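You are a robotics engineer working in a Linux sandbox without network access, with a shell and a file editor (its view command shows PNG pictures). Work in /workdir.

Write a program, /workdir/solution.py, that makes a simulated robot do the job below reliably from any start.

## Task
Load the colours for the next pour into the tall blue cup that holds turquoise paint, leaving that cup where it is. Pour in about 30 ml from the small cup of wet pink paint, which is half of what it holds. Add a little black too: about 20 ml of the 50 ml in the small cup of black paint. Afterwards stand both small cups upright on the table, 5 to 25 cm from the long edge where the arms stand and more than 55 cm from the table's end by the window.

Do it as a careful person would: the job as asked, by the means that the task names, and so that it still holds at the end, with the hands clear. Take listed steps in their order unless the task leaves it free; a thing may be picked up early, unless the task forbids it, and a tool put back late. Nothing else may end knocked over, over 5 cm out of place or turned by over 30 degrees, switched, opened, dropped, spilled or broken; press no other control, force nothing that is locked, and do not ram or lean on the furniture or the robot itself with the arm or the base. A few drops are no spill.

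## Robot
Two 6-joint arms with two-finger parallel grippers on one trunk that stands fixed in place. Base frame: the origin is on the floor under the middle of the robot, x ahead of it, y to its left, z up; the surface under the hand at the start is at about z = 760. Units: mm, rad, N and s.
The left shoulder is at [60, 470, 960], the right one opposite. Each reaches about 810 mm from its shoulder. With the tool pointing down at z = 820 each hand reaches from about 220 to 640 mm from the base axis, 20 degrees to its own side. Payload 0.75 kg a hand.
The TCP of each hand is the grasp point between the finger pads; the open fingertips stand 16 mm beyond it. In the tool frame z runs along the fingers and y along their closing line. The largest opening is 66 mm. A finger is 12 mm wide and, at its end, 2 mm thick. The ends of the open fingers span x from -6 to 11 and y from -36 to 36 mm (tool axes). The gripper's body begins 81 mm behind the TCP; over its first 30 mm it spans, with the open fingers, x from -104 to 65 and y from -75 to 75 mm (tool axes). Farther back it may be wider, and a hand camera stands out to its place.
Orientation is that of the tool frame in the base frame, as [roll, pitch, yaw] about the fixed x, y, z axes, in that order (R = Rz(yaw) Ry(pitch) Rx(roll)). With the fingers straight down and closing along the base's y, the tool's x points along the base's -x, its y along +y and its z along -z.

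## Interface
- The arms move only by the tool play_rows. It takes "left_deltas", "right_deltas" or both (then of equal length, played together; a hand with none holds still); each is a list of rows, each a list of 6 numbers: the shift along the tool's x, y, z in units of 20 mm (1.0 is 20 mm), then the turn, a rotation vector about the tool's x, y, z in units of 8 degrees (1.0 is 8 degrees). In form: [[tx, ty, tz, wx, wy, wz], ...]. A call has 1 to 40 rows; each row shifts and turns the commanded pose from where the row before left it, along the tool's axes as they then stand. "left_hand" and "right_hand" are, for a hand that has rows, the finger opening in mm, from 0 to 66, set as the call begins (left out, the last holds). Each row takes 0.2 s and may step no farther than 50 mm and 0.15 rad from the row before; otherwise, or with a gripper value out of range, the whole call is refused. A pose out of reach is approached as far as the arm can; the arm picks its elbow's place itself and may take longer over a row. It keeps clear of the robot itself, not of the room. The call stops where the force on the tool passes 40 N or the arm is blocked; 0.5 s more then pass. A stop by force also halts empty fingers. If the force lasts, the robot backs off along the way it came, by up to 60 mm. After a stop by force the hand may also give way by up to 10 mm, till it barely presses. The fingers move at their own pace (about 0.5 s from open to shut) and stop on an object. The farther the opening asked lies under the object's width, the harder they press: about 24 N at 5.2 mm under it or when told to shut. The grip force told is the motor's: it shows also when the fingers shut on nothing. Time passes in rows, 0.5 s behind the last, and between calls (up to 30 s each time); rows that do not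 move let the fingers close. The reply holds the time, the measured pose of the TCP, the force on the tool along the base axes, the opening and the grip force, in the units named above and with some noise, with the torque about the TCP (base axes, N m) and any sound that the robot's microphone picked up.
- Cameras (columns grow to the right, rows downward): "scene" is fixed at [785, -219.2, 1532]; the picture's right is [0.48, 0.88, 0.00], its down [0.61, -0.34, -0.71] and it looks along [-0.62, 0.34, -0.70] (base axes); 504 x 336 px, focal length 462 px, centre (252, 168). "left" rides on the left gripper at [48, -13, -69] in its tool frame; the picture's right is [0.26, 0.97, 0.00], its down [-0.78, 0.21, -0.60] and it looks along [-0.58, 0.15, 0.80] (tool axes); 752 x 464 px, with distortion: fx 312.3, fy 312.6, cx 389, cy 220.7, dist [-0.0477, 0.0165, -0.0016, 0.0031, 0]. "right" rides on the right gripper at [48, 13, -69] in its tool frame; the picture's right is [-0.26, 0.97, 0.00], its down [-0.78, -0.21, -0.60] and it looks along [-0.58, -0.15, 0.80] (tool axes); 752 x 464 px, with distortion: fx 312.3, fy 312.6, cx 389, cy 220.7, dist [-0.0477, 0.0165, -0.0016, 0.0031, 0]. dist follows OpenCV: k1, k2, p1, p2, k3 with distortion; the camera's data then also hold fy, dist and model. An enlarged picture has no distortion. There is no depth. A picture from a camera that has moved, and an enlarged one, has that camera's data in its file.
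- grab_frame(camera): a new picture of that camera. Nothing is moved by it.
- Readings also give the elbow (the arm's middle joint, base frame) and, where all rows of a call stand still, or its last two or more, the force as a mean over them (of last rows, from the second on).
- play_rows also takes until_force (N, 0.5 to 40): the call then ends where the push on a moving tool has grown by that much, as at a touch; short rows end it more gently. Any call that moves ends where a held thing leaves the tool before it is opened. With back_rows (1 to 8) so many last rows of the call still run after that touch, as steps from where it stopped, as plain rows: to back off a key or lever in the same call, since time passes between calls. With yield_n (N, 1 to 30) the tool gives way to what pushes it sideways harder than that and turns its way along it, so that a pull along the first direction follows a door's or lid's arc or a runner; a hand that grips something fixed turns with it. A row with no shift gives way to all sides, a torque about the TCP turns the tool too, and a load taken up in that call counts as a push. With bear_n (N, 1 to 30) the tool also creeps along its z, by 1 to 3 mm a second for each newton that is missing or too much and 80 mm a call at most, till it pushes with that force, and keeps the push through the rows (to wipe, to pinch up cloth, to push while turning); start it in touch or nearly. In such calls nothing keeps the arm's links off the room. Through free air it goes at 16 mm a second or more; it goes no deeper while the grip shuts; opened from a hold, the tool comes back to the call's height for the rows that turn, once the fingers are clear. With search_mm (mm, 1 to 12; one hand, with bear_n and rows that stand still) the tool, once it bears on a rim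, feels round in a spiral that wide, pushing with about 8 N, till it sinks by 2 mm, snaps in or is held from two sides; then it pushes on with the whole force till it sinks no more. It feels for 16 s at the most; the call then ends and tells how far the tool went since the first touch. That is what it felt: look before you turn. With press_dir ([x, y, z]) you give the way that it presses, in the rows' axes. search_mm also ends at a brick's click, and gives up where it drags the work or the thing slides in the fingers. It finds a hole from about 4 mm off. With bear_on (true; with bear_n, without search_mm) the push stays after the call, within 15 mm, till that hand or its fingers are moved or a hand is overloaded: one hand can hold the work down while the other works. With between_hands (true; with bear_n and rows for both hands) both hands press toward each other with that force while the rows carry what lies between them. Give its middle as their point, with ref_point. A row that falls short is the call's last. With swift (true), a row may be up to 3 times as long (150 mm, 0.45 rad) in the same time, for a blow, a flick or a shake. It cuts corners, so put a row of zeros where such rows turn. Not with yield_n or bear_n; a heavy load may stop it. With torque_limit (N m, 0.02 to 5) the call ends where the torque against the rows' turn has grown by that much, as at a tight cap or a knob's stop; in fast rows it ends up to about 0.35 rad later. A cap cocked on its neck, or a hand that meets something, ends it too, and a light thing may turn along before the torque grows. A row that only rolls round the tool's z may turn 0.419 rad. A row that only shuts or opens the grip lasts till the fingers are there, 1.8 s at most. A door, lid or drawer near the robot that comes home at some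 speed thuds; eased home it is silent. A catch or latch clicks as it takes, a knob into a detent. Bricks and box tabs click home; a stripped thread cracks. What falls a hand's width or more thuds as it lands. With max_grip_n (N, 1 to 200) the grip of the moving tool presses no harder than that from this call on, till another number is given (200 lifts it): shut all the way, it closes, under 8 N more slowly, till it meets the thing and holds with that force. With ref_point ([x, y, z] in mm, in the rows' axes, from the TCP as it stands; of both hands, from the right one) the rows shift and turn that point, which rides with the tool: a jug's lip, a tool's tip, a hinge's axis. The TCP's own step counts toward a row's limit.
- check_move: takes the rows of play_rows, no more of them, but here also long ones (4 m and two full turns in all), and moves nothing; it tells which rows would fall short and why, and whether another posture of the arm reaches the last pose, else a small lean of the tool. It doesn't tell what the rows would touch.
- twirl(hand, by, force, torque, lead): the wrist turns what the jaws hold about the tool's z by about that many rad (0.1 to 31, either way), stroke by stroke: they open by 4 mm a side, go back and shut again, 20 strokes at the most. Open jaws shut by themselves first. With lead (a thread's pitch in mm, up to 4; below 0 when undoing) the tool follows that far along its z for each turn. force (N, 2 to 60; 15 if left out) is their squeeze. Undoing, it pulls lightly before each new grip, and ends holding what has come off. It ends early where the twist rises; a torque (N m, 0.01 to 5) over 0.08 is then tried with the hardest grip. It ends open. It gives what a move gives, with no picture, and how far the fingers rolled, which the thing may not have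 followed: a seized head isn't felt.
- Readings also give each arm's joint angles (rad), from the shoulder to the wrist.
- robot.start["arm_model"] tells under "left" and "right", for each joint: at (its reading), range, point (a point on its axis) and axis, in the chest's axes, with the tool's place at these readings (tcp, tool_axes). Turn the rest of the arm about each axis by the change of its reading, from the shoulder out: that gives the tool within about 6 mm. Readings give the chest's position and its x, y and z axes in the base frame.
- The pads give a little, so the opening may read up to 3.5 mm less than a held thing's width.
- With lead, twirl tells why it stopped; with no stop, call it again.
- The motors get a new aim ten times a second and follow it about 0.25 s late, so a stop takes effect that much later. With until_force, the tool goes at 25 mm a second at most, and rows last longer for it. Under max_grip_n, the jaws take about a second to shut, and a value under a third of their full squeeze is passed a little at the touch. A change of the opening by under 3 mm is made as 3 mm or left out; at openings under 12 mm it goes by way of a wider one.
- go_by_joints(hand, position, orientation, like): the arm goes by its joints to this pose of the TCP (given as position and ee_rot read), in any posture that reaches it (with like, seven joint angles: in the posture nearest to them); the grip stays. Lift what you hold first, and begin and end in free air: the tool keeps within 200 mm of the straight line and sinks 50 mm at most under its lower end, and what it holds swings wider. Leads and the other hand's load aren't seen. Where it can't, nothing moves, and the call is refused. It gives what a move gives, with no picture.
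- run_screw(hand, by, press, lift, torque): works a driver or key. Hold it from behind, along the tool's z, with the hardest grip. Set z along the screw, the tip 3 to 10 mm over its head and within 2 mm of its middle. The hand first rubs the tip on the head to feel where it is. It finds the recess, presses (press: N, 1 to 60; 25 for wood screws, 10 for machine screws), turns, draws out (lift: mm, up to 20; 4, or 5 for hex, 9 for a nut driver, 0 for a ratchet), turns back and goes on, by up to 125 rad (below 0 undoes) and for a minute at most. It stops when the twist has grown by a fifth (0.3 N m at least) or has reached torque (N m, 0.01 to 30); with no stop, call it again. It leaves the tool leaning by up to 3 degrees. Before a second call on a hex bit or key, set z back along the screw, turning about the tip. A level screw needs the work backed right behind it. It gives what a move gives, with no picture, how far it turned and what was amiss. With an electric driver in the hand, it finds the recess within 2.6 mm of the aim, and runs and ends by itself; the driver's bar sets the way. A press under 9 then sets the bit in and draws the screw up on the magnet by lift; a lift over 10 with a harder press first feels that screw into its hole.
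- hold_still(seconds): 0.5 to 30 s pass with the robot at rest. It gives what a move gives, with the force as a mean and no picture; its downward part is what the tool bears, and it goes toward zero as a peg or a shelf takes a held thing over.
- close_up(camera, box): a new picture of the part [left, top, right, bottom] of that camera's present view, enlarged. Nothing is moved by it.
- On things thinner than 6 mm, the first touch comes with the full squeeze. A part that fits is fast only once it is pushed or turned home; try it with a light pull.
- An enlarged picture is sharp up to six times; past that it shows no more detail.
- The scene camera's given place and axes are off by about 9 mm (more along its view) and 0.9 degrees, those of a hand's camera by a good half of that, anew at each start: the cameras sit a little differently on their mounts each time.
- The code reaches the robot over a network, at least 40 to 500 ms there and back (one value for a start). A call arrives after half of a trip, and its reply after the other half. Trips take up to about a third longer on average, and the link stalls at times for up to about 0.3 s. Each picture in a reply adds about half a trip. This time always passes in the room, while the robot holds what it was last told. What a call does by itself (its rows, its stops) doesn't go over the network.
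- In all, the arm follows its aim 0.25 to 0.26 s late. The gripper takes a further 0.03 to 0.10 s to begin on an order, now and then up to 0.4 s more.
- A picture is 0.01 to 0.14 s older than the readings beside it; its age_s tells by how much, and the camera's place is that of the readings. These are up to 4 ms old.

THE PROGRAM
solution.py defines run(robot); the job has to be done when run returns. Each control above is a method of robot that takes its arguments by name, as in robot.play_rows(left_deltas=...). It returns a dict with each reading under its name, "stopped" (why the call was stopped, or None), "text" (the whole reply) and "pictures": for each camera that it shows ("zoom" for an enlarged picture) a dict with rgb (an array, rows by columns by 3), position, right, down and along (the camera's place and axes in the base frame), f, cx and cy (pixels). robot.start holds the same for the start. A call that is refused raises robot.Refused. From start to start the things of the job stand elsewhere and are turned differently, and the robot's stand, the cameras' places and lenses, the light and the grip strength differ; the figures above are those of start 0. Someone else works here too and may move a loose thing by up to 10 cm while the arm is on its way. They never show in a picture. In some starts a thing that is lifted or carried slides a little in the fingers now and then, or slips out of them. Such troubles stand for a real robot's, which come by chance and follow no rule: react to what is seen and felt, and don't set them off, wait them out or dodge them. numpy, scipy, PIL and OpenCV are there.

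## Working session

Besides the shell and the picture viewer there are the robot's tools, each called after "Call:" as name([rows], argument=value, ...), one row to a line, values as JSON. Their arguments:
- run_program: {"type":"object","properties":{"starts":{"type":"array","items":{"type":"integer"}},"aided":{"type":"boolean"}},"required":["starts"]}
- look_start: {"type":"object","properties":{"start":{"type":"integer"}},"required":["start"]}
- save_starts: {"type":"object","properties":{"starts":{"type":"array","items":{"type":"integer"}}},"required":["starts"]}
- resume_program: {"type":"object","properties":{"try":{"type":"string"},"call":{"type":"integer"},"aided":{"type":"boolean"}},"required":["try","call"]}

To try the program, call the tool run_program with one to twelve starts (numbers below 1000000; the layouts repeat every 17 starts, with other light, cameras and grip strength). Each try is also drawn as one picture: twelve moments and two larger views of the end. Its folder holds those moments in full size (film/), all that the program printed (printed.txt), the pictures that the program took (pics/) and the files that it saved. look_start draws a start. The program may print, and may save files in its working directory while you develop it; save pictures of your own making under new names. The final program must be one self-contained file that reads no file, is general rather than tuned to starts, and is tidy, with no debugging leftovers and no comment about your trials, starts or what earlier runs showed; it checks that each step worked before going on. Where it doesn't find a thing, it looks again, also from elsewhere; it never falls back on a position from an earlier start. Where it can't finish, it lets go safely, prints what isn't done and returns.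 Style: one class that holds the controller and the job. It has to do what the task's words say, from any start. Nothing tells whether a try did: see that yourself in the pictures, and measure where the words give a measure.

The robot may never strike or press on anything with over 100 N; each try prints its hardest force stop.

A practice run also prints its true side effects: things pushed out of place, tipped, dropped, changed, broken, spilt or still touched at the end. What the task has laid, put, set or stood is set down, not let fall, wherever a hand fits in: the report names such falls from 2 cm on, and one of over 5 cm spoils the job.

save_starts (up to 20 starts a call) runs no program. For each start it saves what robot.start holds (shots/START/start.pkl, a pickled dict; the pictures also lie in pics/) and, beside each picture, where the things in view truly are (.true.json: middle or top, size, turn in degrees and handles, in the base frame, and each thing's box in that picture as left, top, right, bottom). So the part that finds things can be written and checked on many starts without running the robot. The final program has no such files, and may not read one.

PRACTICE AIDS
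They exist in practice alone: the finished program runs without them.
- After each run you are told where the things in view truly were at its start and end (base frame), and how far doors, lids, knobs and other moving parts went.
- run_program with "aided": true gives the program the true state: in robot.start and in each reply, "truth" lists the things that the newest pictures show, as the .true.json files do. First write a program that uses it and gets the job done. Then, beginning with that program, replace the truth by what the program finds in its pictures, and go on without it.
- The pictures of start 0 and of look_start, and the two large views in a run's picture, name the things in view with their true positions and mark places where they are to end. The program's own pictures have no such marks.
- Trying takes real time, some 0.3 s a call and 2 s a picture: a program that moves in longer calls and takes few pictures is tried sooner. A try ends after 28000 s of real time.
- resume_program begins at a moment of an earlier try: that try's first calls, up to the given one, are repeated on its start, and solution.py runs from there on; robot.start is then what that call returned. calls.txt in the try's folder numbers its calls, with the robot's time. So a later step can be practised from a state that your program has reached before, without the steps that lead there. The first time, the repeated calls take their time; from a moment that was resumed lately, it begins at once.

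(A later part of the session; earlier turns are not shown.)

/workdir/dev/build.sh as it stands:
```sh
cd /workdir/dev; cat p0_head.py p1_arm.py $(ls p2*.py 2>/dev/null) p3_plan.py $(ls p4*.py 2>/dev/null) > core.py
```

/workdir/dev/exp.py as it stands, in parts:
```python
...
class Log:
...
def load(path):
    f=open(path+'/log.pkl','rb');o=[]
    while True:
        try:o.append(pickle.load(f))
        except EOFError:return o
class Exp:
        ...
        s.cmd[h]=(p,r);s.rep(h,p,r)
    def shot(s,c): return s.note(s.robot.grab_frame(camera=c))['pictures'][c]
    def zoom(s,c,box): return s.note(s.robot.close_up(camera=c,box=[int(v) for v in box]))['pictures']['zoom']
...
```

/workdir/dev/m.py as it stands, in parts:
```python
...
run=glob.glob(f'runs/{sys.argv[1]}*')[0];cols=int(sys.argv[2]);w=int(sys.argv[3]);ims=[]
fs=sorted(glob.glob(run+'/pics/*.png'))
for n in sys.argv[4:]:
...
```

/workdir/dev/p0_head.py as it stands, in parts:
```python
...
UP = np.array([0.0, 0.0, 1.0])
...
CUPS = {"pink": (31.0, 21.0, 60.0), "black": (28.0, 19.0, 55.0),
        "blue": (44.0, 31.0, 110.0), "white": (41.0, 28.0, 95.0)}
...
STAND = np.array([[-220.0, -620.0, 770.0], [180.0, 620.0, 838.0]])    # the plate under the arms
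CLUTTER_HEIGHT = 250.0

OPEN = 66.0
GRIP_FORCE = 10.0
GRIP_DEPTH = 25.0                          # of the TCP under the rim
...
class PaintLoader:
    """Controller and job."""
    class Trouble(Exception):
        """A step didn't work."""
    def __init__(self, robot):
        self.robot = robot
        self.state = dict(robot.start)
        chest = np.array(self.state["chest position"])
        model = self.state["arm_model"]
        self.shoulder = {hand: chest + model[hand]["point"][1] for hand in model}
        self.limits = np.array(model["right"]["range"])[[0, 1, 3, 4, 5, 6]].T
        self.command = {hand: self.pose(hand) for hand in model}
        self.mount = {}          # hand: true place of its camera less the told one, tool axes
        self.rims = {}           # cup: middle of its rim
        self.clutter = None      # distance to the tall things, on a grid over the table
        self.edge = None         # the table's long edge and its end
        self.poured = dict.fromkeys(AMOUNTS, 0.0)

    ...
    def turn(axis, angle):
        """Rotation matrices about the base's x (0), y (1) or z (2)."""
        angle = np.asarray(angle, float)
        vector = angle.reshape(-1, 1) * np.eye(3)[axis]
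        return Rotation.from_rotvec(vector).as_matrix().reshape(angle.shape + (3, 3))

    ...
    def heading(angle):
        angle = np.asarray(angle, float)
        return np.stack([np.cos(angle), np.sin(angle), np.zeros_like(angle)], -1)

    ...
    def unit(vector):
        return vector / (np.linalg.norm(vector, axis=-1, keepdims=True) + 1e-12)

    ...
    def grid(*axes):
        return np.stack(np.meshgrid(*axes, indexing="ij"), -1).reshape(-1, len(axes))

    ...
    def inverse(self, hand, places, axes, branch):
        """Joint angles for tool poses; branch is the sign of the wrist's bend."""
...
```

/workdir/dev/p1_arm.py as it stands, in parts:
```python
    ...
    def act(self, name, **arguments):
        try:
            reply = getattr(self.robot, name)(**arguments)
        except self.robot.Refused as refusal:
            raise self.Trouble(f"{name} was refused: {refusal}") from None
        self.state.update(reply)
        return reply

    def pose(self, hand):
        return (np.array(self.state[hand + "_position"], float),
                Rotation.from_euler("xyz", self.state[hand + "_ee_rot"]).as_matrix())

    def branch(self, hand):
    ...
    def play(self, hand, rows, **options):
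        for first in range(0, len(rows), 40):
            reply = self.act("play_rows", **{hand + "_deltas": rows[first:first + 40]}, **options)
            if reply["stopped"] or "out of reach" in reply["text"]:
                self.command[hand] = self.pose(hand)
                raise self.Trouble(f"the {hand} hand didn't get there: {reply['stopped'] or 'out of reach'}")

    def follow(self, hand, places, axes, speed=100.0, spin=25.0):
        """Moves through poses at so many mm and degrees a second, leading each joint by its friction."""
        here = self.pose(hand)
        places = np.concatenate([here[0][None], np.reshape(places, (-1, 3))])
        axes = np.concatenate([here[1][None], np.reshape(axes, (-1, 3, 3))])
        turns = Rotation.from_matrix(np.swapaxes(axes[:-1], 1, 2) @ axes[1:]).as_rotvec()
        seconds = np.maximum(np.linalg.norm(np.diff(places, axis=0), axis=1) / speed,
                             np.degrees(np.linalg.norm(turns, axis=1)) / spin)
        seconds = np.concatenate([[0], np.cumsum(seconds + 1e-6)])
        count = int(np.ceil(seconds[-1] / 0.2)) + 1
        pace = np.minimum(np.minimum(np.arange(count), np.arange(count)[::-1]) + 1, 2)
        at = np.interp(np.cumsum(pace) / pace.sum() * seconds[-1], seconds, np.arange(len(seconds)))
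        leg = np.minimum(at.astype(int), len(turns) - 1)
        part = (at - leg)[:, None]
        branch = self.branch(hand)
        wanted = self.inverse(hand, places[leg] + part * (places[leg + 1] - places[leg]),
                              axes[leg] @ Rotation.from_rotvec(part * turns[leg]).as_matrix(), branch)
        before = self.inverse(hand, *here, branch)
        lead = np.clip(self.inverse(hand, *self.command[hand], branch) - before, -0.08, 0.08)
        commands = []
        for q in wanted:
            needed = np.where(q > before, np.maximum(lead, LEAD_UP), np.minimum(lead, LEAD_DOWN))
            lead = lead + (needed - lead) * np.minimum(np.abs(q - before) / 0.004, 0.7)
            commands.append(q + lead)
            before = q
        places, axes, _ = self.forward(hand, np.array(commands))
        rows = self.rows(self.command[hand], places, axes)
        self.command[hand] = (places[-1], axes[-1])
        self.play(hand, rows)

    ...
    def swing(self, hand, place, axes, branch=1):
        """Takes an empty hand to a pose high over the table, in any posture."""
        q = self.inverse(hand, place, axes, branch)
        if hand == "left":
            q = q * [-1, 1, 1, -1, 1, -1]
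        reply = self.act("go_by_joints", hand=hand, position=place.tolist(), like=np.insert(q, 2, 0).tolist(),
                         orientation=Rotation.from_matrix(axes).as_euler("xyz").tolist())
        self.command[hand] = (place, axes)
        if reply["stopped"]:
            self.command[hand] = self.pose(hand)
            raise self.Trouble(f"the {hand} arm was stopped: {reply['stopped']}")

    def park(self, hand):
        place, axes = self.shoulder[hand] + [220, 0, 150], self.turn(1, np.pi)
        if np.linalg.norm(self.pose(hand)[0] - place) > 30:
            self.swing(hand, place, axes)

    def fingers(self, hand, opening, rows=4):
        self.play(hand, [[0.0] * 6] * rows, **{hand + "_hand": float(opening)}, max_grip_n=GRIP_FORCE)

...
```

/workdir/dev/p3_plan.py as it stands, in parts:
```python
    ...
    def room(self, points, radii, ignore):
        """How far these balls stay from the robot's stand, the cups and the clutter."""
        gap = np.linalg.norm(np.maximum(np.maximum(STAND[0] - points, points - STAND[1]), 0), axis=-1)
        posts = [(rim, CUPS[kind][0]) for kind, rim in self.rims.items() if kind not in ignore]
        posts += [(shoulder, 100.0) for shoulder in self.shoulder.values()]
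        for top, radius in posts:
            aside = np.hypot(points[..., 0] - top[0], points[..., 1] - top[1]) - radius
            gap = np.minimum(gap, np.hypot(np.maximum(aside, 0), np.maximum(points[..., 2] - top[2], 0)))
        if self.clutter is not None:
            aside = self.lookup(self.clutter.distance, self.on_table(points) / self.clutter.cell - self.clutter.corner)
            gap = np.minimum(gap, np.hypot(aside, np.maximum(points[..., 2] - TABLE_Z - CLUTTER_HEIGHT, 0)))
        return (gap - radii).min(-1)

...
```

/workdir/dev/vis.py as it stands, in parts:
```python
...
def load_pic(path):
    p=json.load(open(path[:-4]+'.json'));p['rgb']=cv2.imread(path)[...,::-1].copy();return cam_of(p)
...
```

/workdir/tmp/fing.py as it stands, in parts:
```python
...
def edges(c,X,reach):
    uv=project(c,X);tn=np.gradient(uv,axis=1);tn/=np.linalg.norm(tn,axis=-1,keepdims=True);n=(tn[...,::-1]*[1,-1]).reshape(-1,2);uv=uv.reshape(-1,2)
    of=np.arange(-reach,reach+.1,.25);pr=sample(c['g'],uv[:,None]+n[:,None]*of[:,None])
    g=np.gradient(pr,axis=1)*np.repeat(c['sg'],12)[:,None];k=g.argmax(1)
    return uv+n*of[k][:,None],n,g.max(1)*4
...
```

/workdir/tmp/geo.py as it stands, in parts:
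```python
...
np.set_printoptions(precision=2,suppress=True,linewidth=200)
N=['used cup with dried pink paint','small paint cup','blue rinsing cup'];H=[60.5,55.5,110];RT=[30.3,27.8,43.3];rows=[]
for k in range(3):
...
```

View /workdir/tmp/a.png

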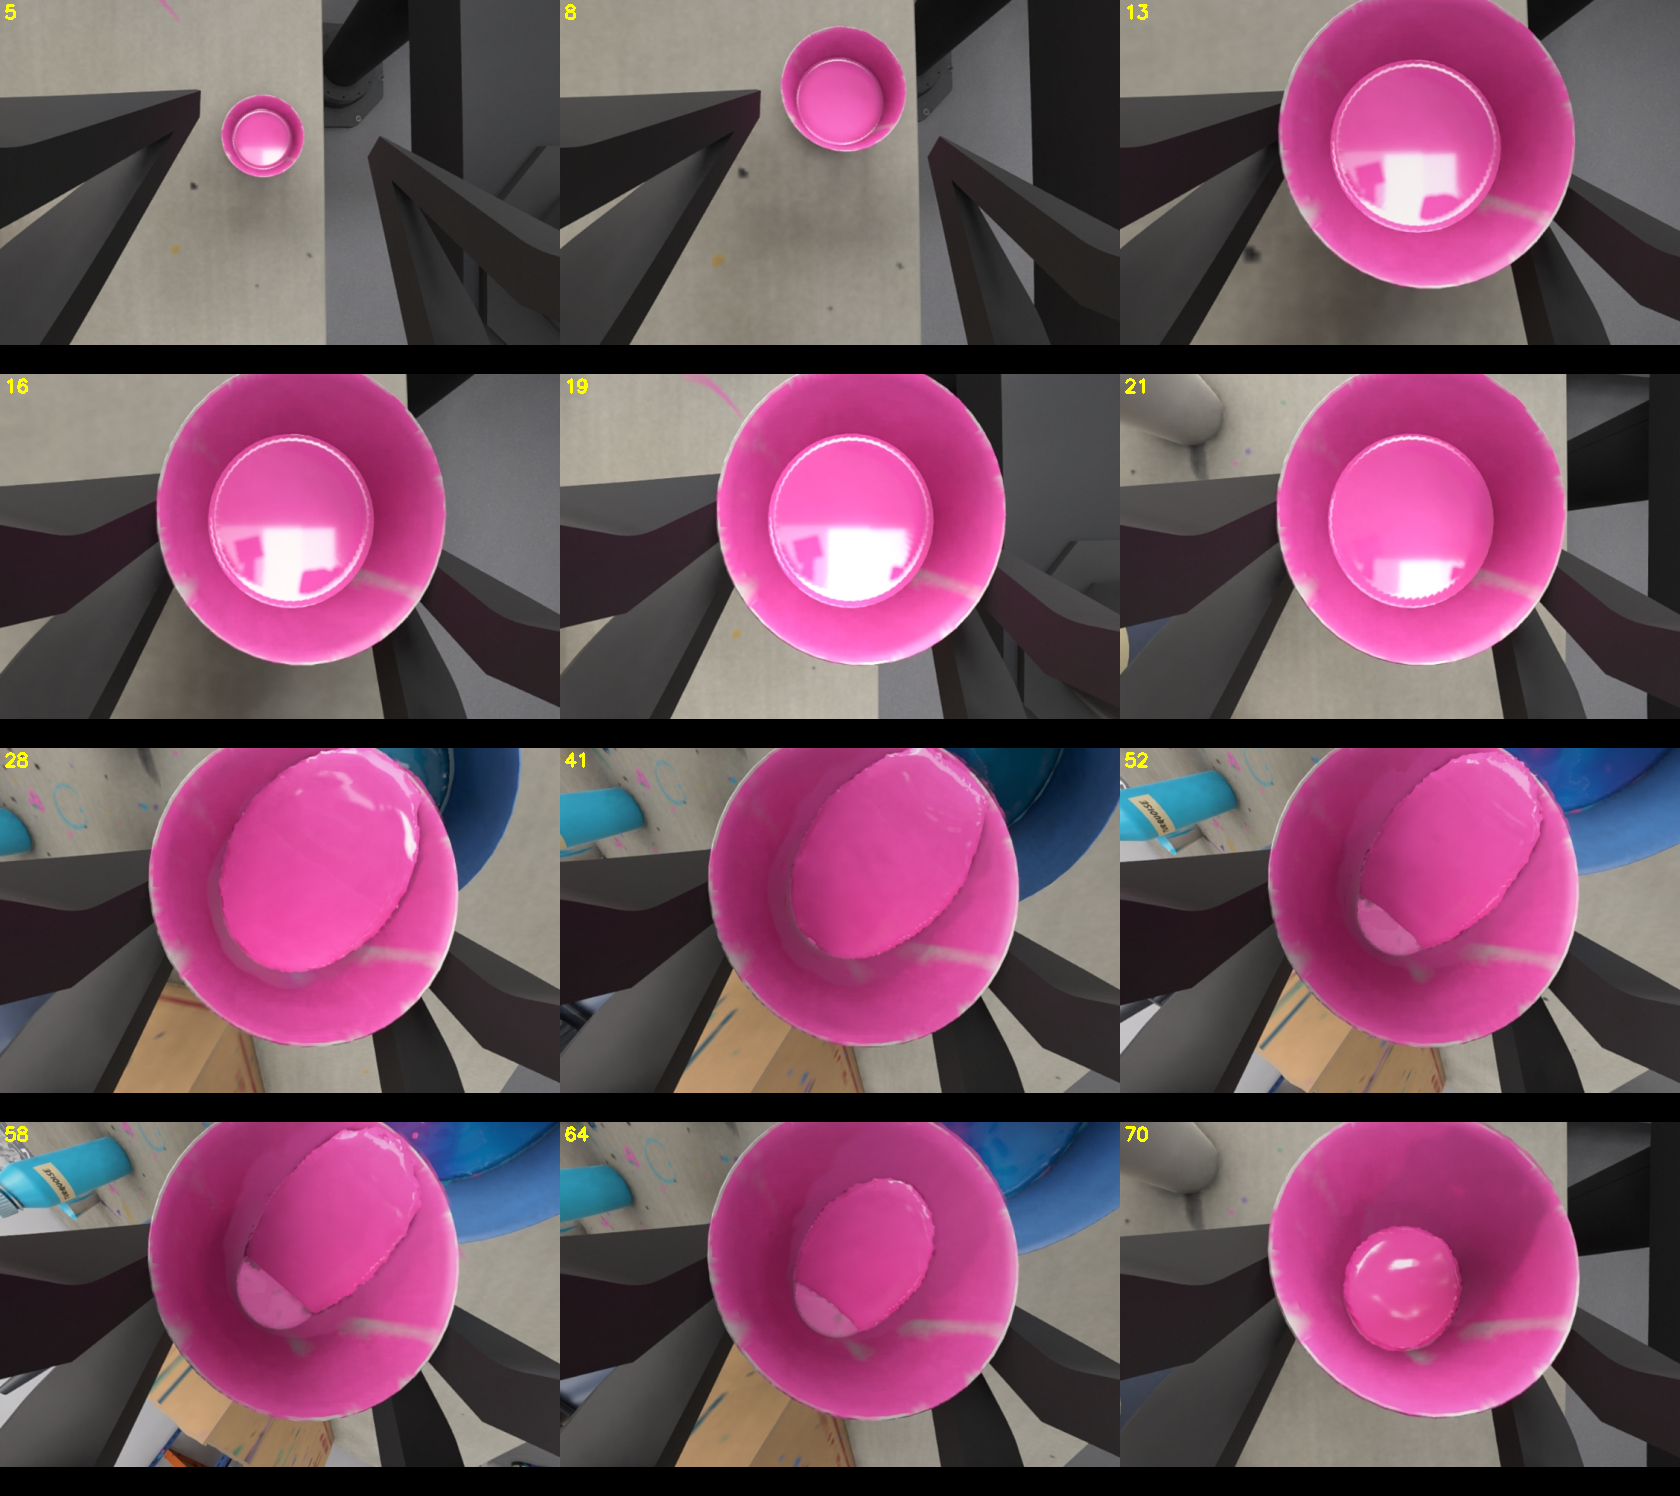

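View /workdir/tmp/rights.png

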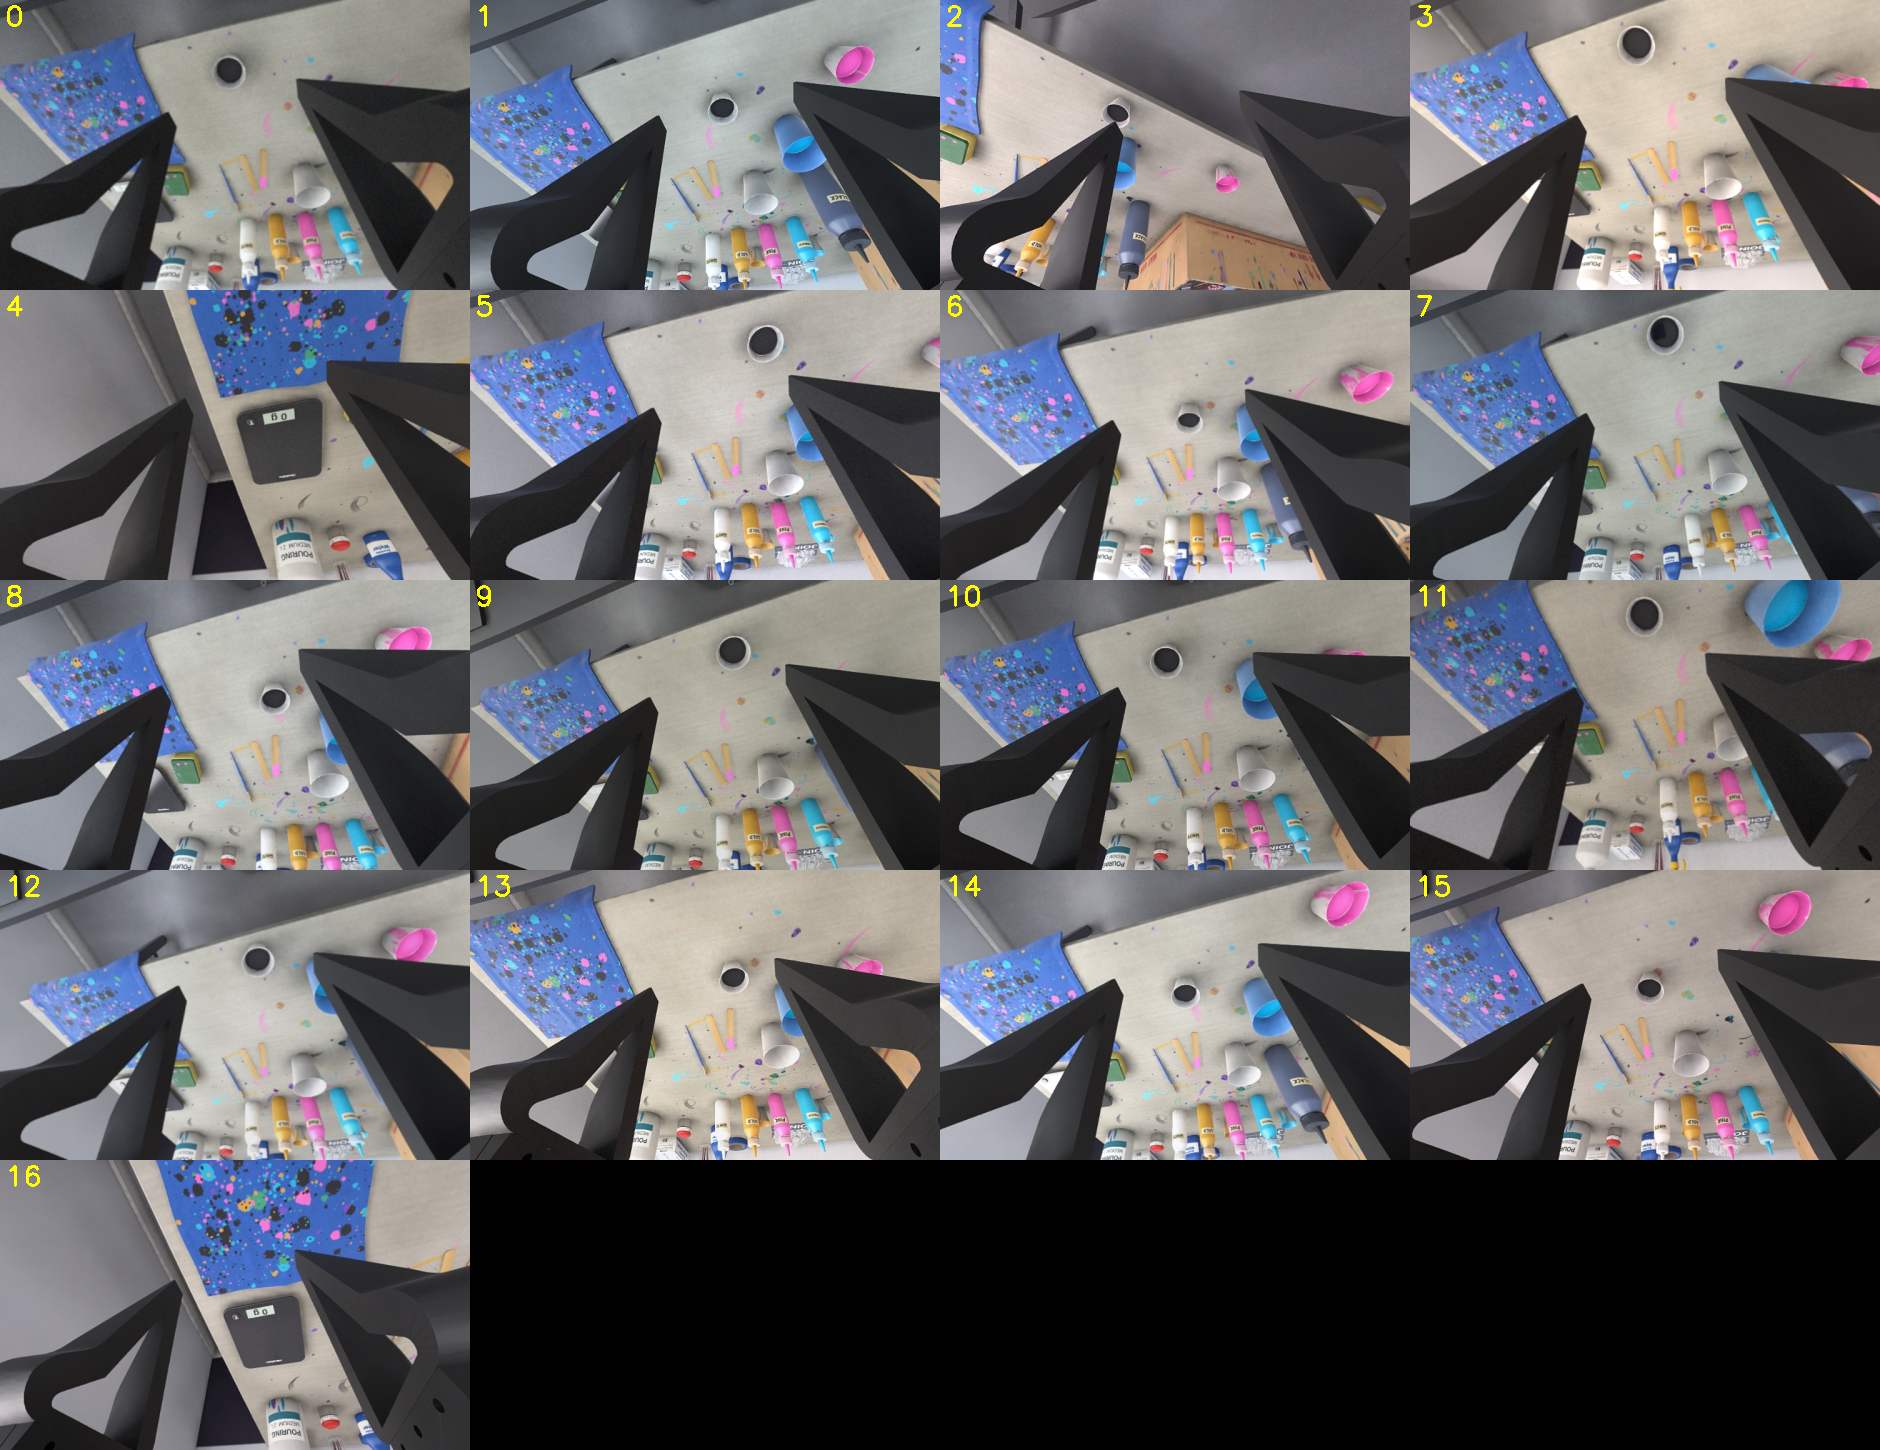

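View /workdir/tmp/scenes1.png

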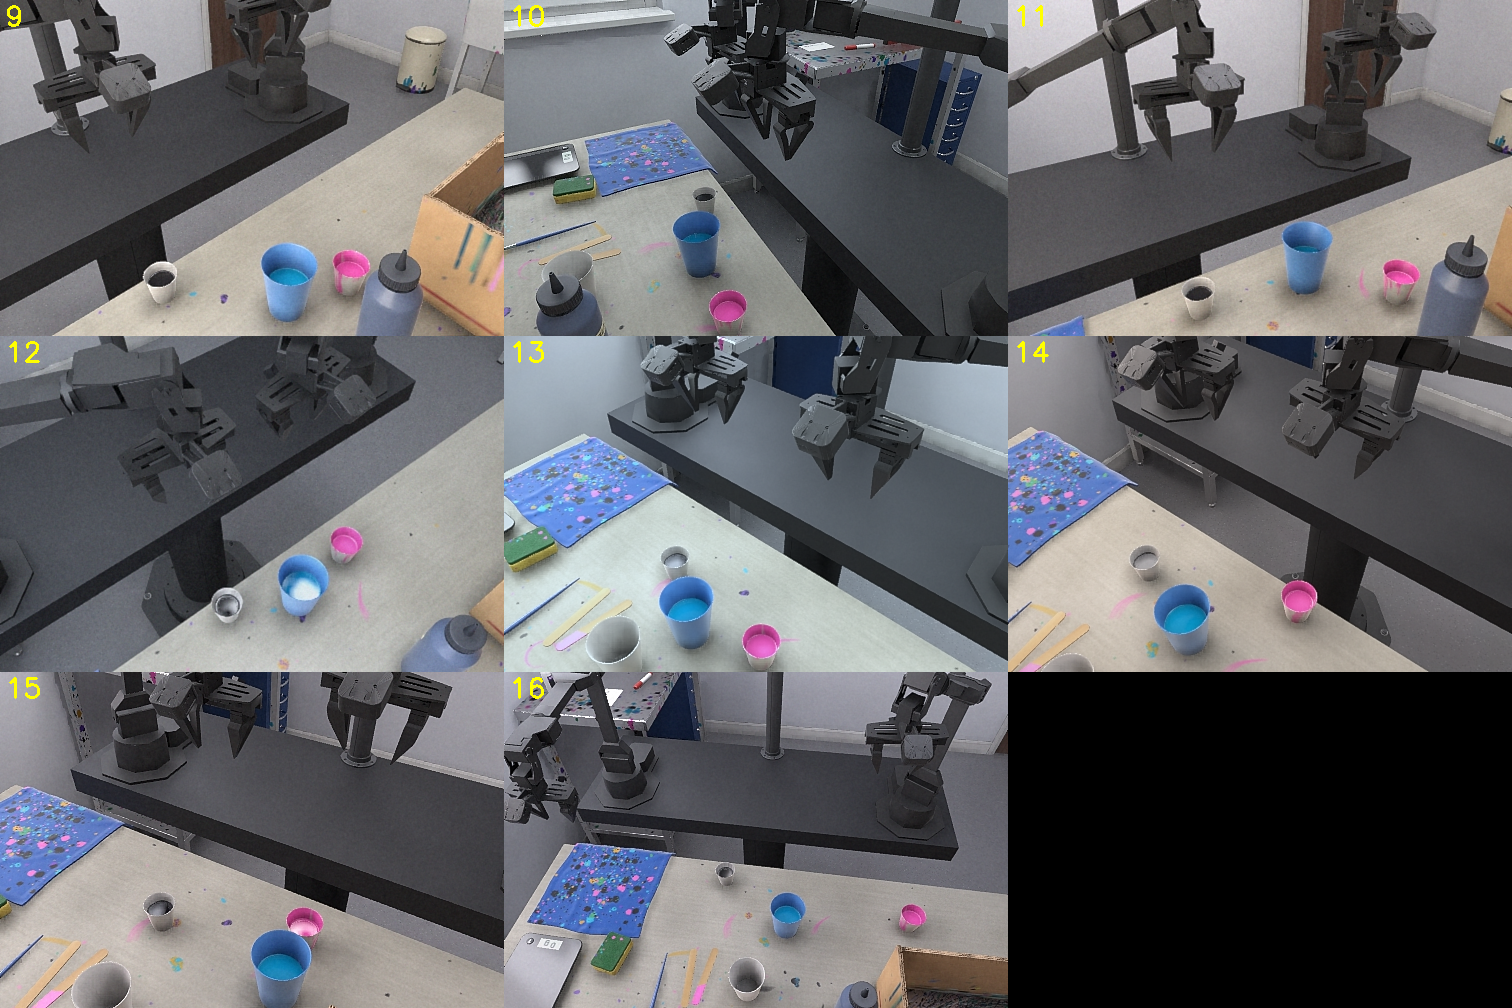

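```bash
cd /workdir; cat > tmp/t3.py <<'E'
import sys;sys.path.insert(0,'dev');sys.path.insert(0,'tmp')
from vis import *
from feas import truth
import pickle
np.set_printoptions(precision=0,suppress=True,linewidth=200)
def hit(c,u,v,z):
    d=np.array([(u-c['cx'])/c['f'],(v-c['cy'])/c['f'],1])@c['A'];return c['o']+d*(z-c['o'][2])/d[2]
for i,(u,v) in ((4,(742-504,435-336)),(16,(772-504,753-672)),(2,(1297-1008,113)),(3,(335,408-336))):
    c=load_pic(f'shots/{i}/pics/000_scene.png');print(i,hit(c,u,v,835))
for i in range(17):
    T={}
    for c in ['scene','left','right']:
        for t in json.load(open(f'shots/{i}/pics/000_{c}.true.json'))['things']: T[t['name']]=t
    e=T['table front edge'];a=np.radians(e['yaw']+90);n=heading(a);t=heading(a+np.pi/2);o=np.array(e['top'])-150*n-1150*t
    print(i,'ang',e['yaw']+90,'corner',o[:2],[ (k[:9],int((np.array(v['centre'])-o)@t),int((np.array(v['centre'])-o)@n)) for k,v in T.items() if 'centre' in v and 'cap' not in k])
s=pickle.load(open('shots/0/start.pkl','rb'));print({k:v for k,v in s['pictures']['left'].items() if k!='rgb'});print(s['text'])
E
python tmp/t3.py
```

```text
4 [-207.   17.  835.]
16 [-217.    5.  835.]
2 [-245.  -23.  835.]
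3 [-230.   11.  835.]
0 ang 0.0 corner [ 255. -650.] [('used cup ', 1008, 82), ('blue rins', 759, 192), ('small pai', 559, 82), ('black pai', 850, 372)]
1 ang 0.0 corner [ 255. -750.] [('used cup ', 895, 122), ('blue rins', 793, 250), ('small pai', 661, 144)]
2 ang -45.0 corner [-138. -993.] [('used cup ', 997, 106), ('blue rins', 717, 162), ('small pai', 668, 54)]
3 ang 0.0 corner [ 255. -650.] [('used cup ', 915, 225), ('blue rins', 792, 189), ('small pai', 590, 57), ('black pai', 850, 354)]
4 ang 0.0 corner [ 205. -600.] [('used cup ', 948, 176), ('blue rins', 810, 148), ('small pai', 521, 103), ('microfibr', 219, 146), ('kitchen s', 105, 359), ('kitchen s', 160, 445), ('sponge', 332, 359), ('black pai', 850, 346)]
5 ang 0.0 corner [ 255. -650.] [('used cup ', 991, 163), ('blue rins', 748, 259), ('small pai', 668, 76), ('black pai', 850, 388)]
6 ang 0.0 corner [ 305. -800.] [('used cup ', 948, 168), ('blue rins', 748, 227), ('small pai', 611, 195)]
7 ang 0.0 corner [ 255. -650.] [('used cup ', 960, 170), ('blue rins', 768, 245), ('small pai', 616, 46), ('black pai', 930, 445)]
8 ang 0.0 corner [ 255. -650.] [('used cup ', 826, 129), ('blue rins', 727, 272), ('small pai', 606, 181)]
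9 ang 0.0 corner [ 255. -750.] [('used cup ', 928, 273), ('blue rins', 815, 232), ('small pai', 671, 70)]
10 ang 0.0 corner [ 255. -650.] [('used cup ', 865, 172), ('blue rins', 710, 165), ('small pai', 553, 91), ('black pai', 850, 395)]
11 ang 0.0 corner [ 205. -600.] [('used cup ', 890, 248), ('blue rins', 765, 135), ('small pai', 567, 102), ('black pai', 850, 376), ('white mix', 690, 395), ('wooden st', 540, 385)]
12 ang 0.0 corner [ 305. -750.] [('used cup ', 899, 94), ('blue rins', 760, 117), ('small pai', 637, 54), ('black pai', 850, 350)]
13 ang 0.0 corner [ 205. -700.] [('used cup ', 857, 234), ('blue rins', 731, 276), ('small pai', 611, 198), ('white mix', 690, 395), ('wooden st', 580, 375)]Traceback (most recent call last):
  File "/workdir/tmp/t3.py", line 14, in <module>
    e=T['table front edge'];a=np.radians(e['yaw']+90);n=heading(a);t=heading(a+np.pi/2);o=np.array(e['top'])-150*n-1150*t
      ~^^^^^^^^^^^^^^^^^^^^
KeyError: 'table front edge'
```

```bash
cd /workdir; python - <<'E'
import re
h=open('dev/p0_head.py').read()
h=h.replace('''        self.command = {hand: self.pose(hand) for hand in model}
        self.mount = {}          # hand: true place of its camera less the told one, tool axes
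        self.rims = {}           # cup: middle of its rim
        self.clutter = None      # distance to the tall things, on a grid over the table
        self.edge = None         # the table's long edge and its end
''','''        self.command = {hand: self.reading(hand) for hand in model}
        self.level = {hand: np.eye(3) for hand in model}    # turns a hand's reading into its true axes
        self.mount = {}             # hand: true place of its camera less the told one, in tool axes
        self.shift = np.zeros(3)    # brings what the scene camera sees to where the hands find it
        self.rims = {}              # cup: middle of its rim
        self.table = None           # its long edge, and the place of its end along that
        self.clutter = None         # distance to the tall things, on a grid over the table
''')
open('dev/p0_head.py','w').write(h)
a=open('dev/p1_arm.py').read()
a=a.replace('''    def pose(self, hand):
        return (np.array(self.state[hand + "_position"], float),
                Rotation.from_euler("xyz", self.state[hand + "_ee_rot"]).as_matrix())
''','''    def reading(self, hand):
        return (np.array(self.state[hand + "_position"], float),
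                Rotation.from_euler("xyz", self.state[hand + "_ee_rot"]).as_matrix())

    def pose(self, hand):
        place, axes = self.reading(hand)
        return place, self.level[hand] @ axes
''')
a=a.replace('''                self.command[hand] = self.pose(hand)
                raise self.Trouble(f"the {hand} hand''','''                self.command[hand] = self.reading(hand)
                raise self.Trouble(f"the {hand} hand''')
a=a.replace('''        here = self.pose(hand)
        places = np.concatenate([here[0][None], np.reshape(places, (-1, 3))])
        axes = np.concatenate([here[1][None], np.reshape(axes, (-1, 3, 3))])''','''        here = self.reading(hand)
        places = np.concatenate([here[0][None], np.reshape(places, (-1, 3))])
        axes = np.concatenate([here[1][None], self.level[hand].T @ np.reshape(axes, (-1, 3, 3))])''')
a=a.replace('''        q = self.inverse(hand, place, axes, branch)
        if hand''','''        self.level[hand] = np.eye(3)
        q = self.inverse(hand, place, axes, branch)
        if hand''')
a=a.replace('''            self.command[hand] = self.pose(hand)
            raise self.Trouble(f"the {hand} arm''','''            self.command[hand] = self.reading(hand)
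            raise self.Trouble(f"the {hand} arm''')
open('dev/p1_arm.py','w').write(a)
p=open('dev/p3_plan.py').read()
p=p.replace('''            aside = self.lookup(self.clutter.distance, self.on_table(points) / self.clutter.cell - self.clutter.corner)''','''            aside = self.lookup(self.clutter, (self.on_table(points) - MAP_CORNER)[..., ::-1] / MAP_CELL)''')
open('dev/p3_plan.py','w').write(p)
h=open('dev/p0_head.py').read()
h=h.replace('''CLUTTER_HEIGHT = 250.0
''','''CLUTTER_HEIGHT = 250.0
MAP_CORNER, MAP_CELL, MAP_SHAPE = np.array([-900.0, -100.0]), 5.0, (360, 180)    # along and across the table
LOOKOUT_Z = 1110.0
''')
open('dev/p0_head.py','w').write(h)
E
cat > dev/p2a_pic.py <<'E'
    # ------------------------------------------------------------------ pictures

    def view(self, picture, camera):
        """A picture with its camera, put where that has been found to be."""
        u, _, v = np.linalg.svd([picture["right"], picture["down"], picture["along"]])
        view = SimpleNamespace(image=np.asarray(picture["rgb"], np.float32), lens=picture.get("dist"),
                               focal=np.array([picture["f"], picture.get("fy", picture["f"])]),
                               centre=np.array([picture["cx"], picture["cy"]]) - 0.5,
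                               place=np.array(picture["position"], float), axes=u @ v)
        if camera == "scene":
            view.place += self.shift
        else:
            place, axes = self.reading(camera)
            offset = view.place - place + axes @ self.mount.get(camera, np.zeros(3))
            view.place = place + self.level[camera] @ offset
            view.axes = view.axes @ self.level[camera].T
        return view

    def look(self, camera):
        return self.view(self.act("grab_frame", camera=camera)["pictures"][camera], camera)

    @staticmethod
    def project(view, points):
        local = (points - view.place) @ view.axes.T
        x, y = np.moveaxis(local[..., :2] / np.maximum(local[..., 2:], 1e-3), -1, 0)
        if view.lens is not None:
            k1, k2, p1, p2, k3 = view.lens
            r = np.minimum(x * x + y * y, 4)
            k = 1 + r * (k1 + r * (k2 + r * k3))
            x, y = x * k + 2 * p1 * x * y + p2 * (r + 2 * x * x), y * k + p1 * (r + 2 * y * y) + 2 * p2 * x * y
        return np.clip(view.centre + view.focal * np.stack([x, y], -1), -1e4, 1e4)

    @staticmethod
    def within(view, pixels, margin=2):
        return ((pixels > margin) & (pixels < np.array(view.image.shape[1::-1]) - 1 - margin)).all(-1)

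    @staticmethod
    def lookup(image, pixels):
        index = np.rint(pixels).astype(int)
        return image[np.clip(index[..., 1], 0, image.shape[0] - 1), np.clip(index[..., 0], 0, image.shape[1] - 1)]

    @staticmethod
    def sample(image, pixels):
        return cv2.remap(image, pixels.astype(np.float32), None, cv2.INTER_LINEAR, borderMode=cv2.BORDER_REPLICATE)

    @staticmethod
    def blur(image, sigma):
        return cv2.GaussianBlur(image, (0, 0), sigma)

    def ring(self, centres, radius, count=32):
        return np.asarray(centres)[..., None, :] + radius * self.heading(np.arange(count) * 2 * np.pi / count)

    def normals(self, loop):
        return self.unit(np.roll(loop, -1, -2) - np.roll(loop, 1, -2))[..., ::-1] * [1, -1]

    def edge_field(self, view, sigma, floor=2.0):
        """The direction of the picture's edges as a doubled angle, of length near 1 where they are clear."""
        smooth = self.blur(view.image, max(0.6, sigma / 2))
        gx, gy = cv2.Sobel(smooth, -1, 1, 0) / 8, cv2.Sobel(smooth, -1, 0, 1) / 8
        tensor = self.blur(np.stack([gx * gx - gy * gy, 2 * gx * gy, gx * gx + gy * gy], -1).mean(2), sigma)
        return tensor[..., :2] / (tensor[..., 2:] + floor**2)

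    def loop_score(self, view, field, loops):
        """How well each point of closed curves lies along an edge."""
        pixels = self.project(view, loops)
        nx, ny = np.moveaxis(self.normals(pixels), -1, 0)
        edge = self.lookup(field, pixels)
        return (edge[..., 0] * (nx * nx - ny * ny) + edge[..., 1] * 2 * nx * ny) * self.within(view, pixels)

    def edges_near(self, view, smooth, loop, reach):
        """The strongest edge across each point of a closed curve: its pixel, normal and weight."""
        pixels = self.project(view, loop)
        normals = self.normals(pixels)[:, None]
        steps = np.linspace(-reach, reach, 41)
        across = pixels[:, None] + normals * steps[:, None]
        along = normals[..., ::-1] * [1, -1]
        change = sum(self.sample(smooth, across + normals / 2 + k * along)
                     - self.sample(smooth, across - normals / 2 + k * along) for k in (-2, 0, 2)) / 3
        strength = np.sqrt((change**2).mean(-1))
        best = (strength * np.exp(-0.5 * (steps / reach)**2)).argmax(1)
        each = np.arange(len(best))
        weight = np.clip(strength[each, best] / 3 - 0.3, 0, 1) * (best > 0) * (best < 40)
        return across[each, best], normals[:, 0], weight * self.within(view, pixels, reach)

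    def fit_loops(self, view, loops, start, slack, reaches, usable=None):
        """Fits closed curves to edges. Returns their parameters and each curve's share that lies on an edge."""
        smooth, values = self.blur(view.image, 1.0), np.array(start, float)
        for reach in reaches:
            curves = loops(values)
            found, normals, weight = map(np.concatenate, zip(*(self.edges_near(view, smooth, c, reach) for c in curves)))
            if usable is not None:
                weight = weight * self.lookup(usable, found)

            def misses(x):
                return ((self.project(view, np.concatenate(loops(x))) - found) * normals).sum(1)

            values = least_squares(lambda x: np.concatenate([misses(x) * weight, (x - start) / slack]), values,
                                   loss="cauchy", f_scale=0.8, x_scale=slack, max_nfev=20).x
        hits = (np.abs(misses(values)) < 1.3) & (weight > 0.3)
        return values, hits.reshape(len(curves), -1).mean(1)

E
cat > dev/p2c_survey.py <<'E'
    # ------------------------------------------------------------------ the table

    def on_table(self, points):
        """Distances along the long edge, away from the window, and in from that edge."""
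        return (points - self.table.origin) @ self.table.axes.T

    def from_table(self, places):
        return self.table.origin + np.asarray(places) @ self.table.axes

    def lookout(self, along, hands):
        """Takes a hand to where it overlooks the table there, and returns it."""
        offsets = self.grid(np.arange(-500, 501, 50.0), np.arange(-160, 101, 40.0))
        places = self.from_table(offsets + [along, 0])
        aim = self.from_table([along, 280]) - places
        axes = self.turn(2, np.arctan2(aim[:, 1], aim[:, 0])) @ self.turn(1, np.pi)
        places[:, 2] = LOOKOUT_Z
        merits = {}
        for hand in hands:
            empty = SimpleNamespace(hand=hand, branch=1, kind=None)
            ease = self.ease(empty, places[:, None], axes[:, None], False)
            merits[hand] = np.where(ease > 0.2, np.minimum(ease, 0.6), -9) - np.hypot(*(offsets + [0, 130]).T) / 300
        hand = max(hands, key=lambda name: merits[name].max())
        best = merits[hand].argmax()
        for other in self.shoulder:
            if other != hand:
                self.park(other)
        self.swing(hand, places[best], axes[best])
        return hand

E
cat > dev/harness.py <<'E'
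import sys,glob,pickle,json;sys.path.insert(0,'/workdir/dev')
import numpy as np,cv2
from core import *
from exp import Log,load
NAMES={'pink':'used cup with dried pink paint','black':'small paint cup','blue':'blue rinsing cup','white':'white mixing cup'}
def note(T,r):
    for t in r.get('truth',[]): T[t['name']]=t
def true_rim(T,k):
    return np.array(T[NAMES[k]]['centre'],float)+UP*CUPS[k][2]/2
def true_table(T):
    e=T['table front edge'];a=np.radians(e['yaw']+90);n=np.array([np.cos(a),np.sin(a),0]);t=np.cross(UP,n)
    return SimpleNamespace(origin=np.array(e['top'])-150*n-1150*t,axes=np.array([t,n]),end=0.)
def with_pics(run):
    """log entries with rgb restored"""
    run=glob.glob(f'/workdir/runs/{run}*')[0] if not run.startswith('/') else run
    L=load(run);fs=[f for f in sorted(glob.glob(run+'/pics/*.png')) if not f.split('/')[-1].startswith('000')];i=0
    for n,name,kw,d in L:
        for c,p in d['pictures'].items():
            if n==0: f=f'{run}/pics/000_{c}.png'
            else: f=fs[i];i+=1;assert f.endswith(c+'.png'),(f,c)
            p['rgb']=cv2.imread(f)[...,::-1].copy();p['file']=f
        if not d['pictures']: del d['pictures']
    return L
def draw(j,v,curves,k=1):
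    im=cv2.resize(np.ascontiguousarray(np.clip(v.image[...,::-1],0,255).astype(np.uint8)),None,fx=k,fy=k,interpolation=cv2.INTER_CUBIC)
    for X,col in curves:
        for u in j.project(v,X).reshape(-1,2):
            cv2.circle(im,tuple(int(x) for x in (u+.5)*k),1,col,-1)
    return im
def montage(ims,cols,w,path='/workdir/tmp/a.png',labels=None):
    hh=max(int(w*i.shape[0]/i.shape[1]) for i in ims);o=[]
    for n,im in enumerate(ims):
        if im.ndim==2: im=np.dstack([im]*3)
        im=cv2.resize(im,(w,int(w*im.shape[0]/im.shape[1])),interpolation=cv2.INTER_AREA);t=np.zeros((hh,w,3),np.uint8);t[:len(im)]=im
        cv2.putText(t,str(labels[n] if labels else n),(4,18),0,.6,(0,255,255),2);o.append(t)
    while len(o)%cols:o.append(o[0]*0)
    cv2.imwrite(path,np.vstack([np.hstack(o[i:i+cols]) for i in range(0,len(o),cols)]))
E
sh dev/build.sh
cat > solution.py <<'E'
import sys;sys.path.insert(0,'/workdir/dev')
from harness import *
def run(robot):
    j=PaintLoader(Log(robot));T={};note(T,robot.start)
    blue,black,pink=[true_rim(T,k) for k in ('blue','black','pink')]
    if 'table front edge' in T: j.table=true_table(T)
    else: j.table=SimpleNamespace(origin=np.array([255.,-650,760]),axes=np.array([[0,1.,0],[1.,0,0]]))
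    b=j.on_table(blue)[0]
    h=j.lookout(b,['left','right']);print(h,j.pose(h)[0])
    j.look(h);j.look('scene');j.fingers(h,0,3);j.look(h)
    if h=='left': j.fingers(h,66,3)
    h=j.lookout(b-750,['right']);print(h,j.pose(h)[0])
    j.look(h);j.fingers(h,66 if j.state['right_width']<30 else 0,3);j.look(h)
E
```

```text
(no output)
```

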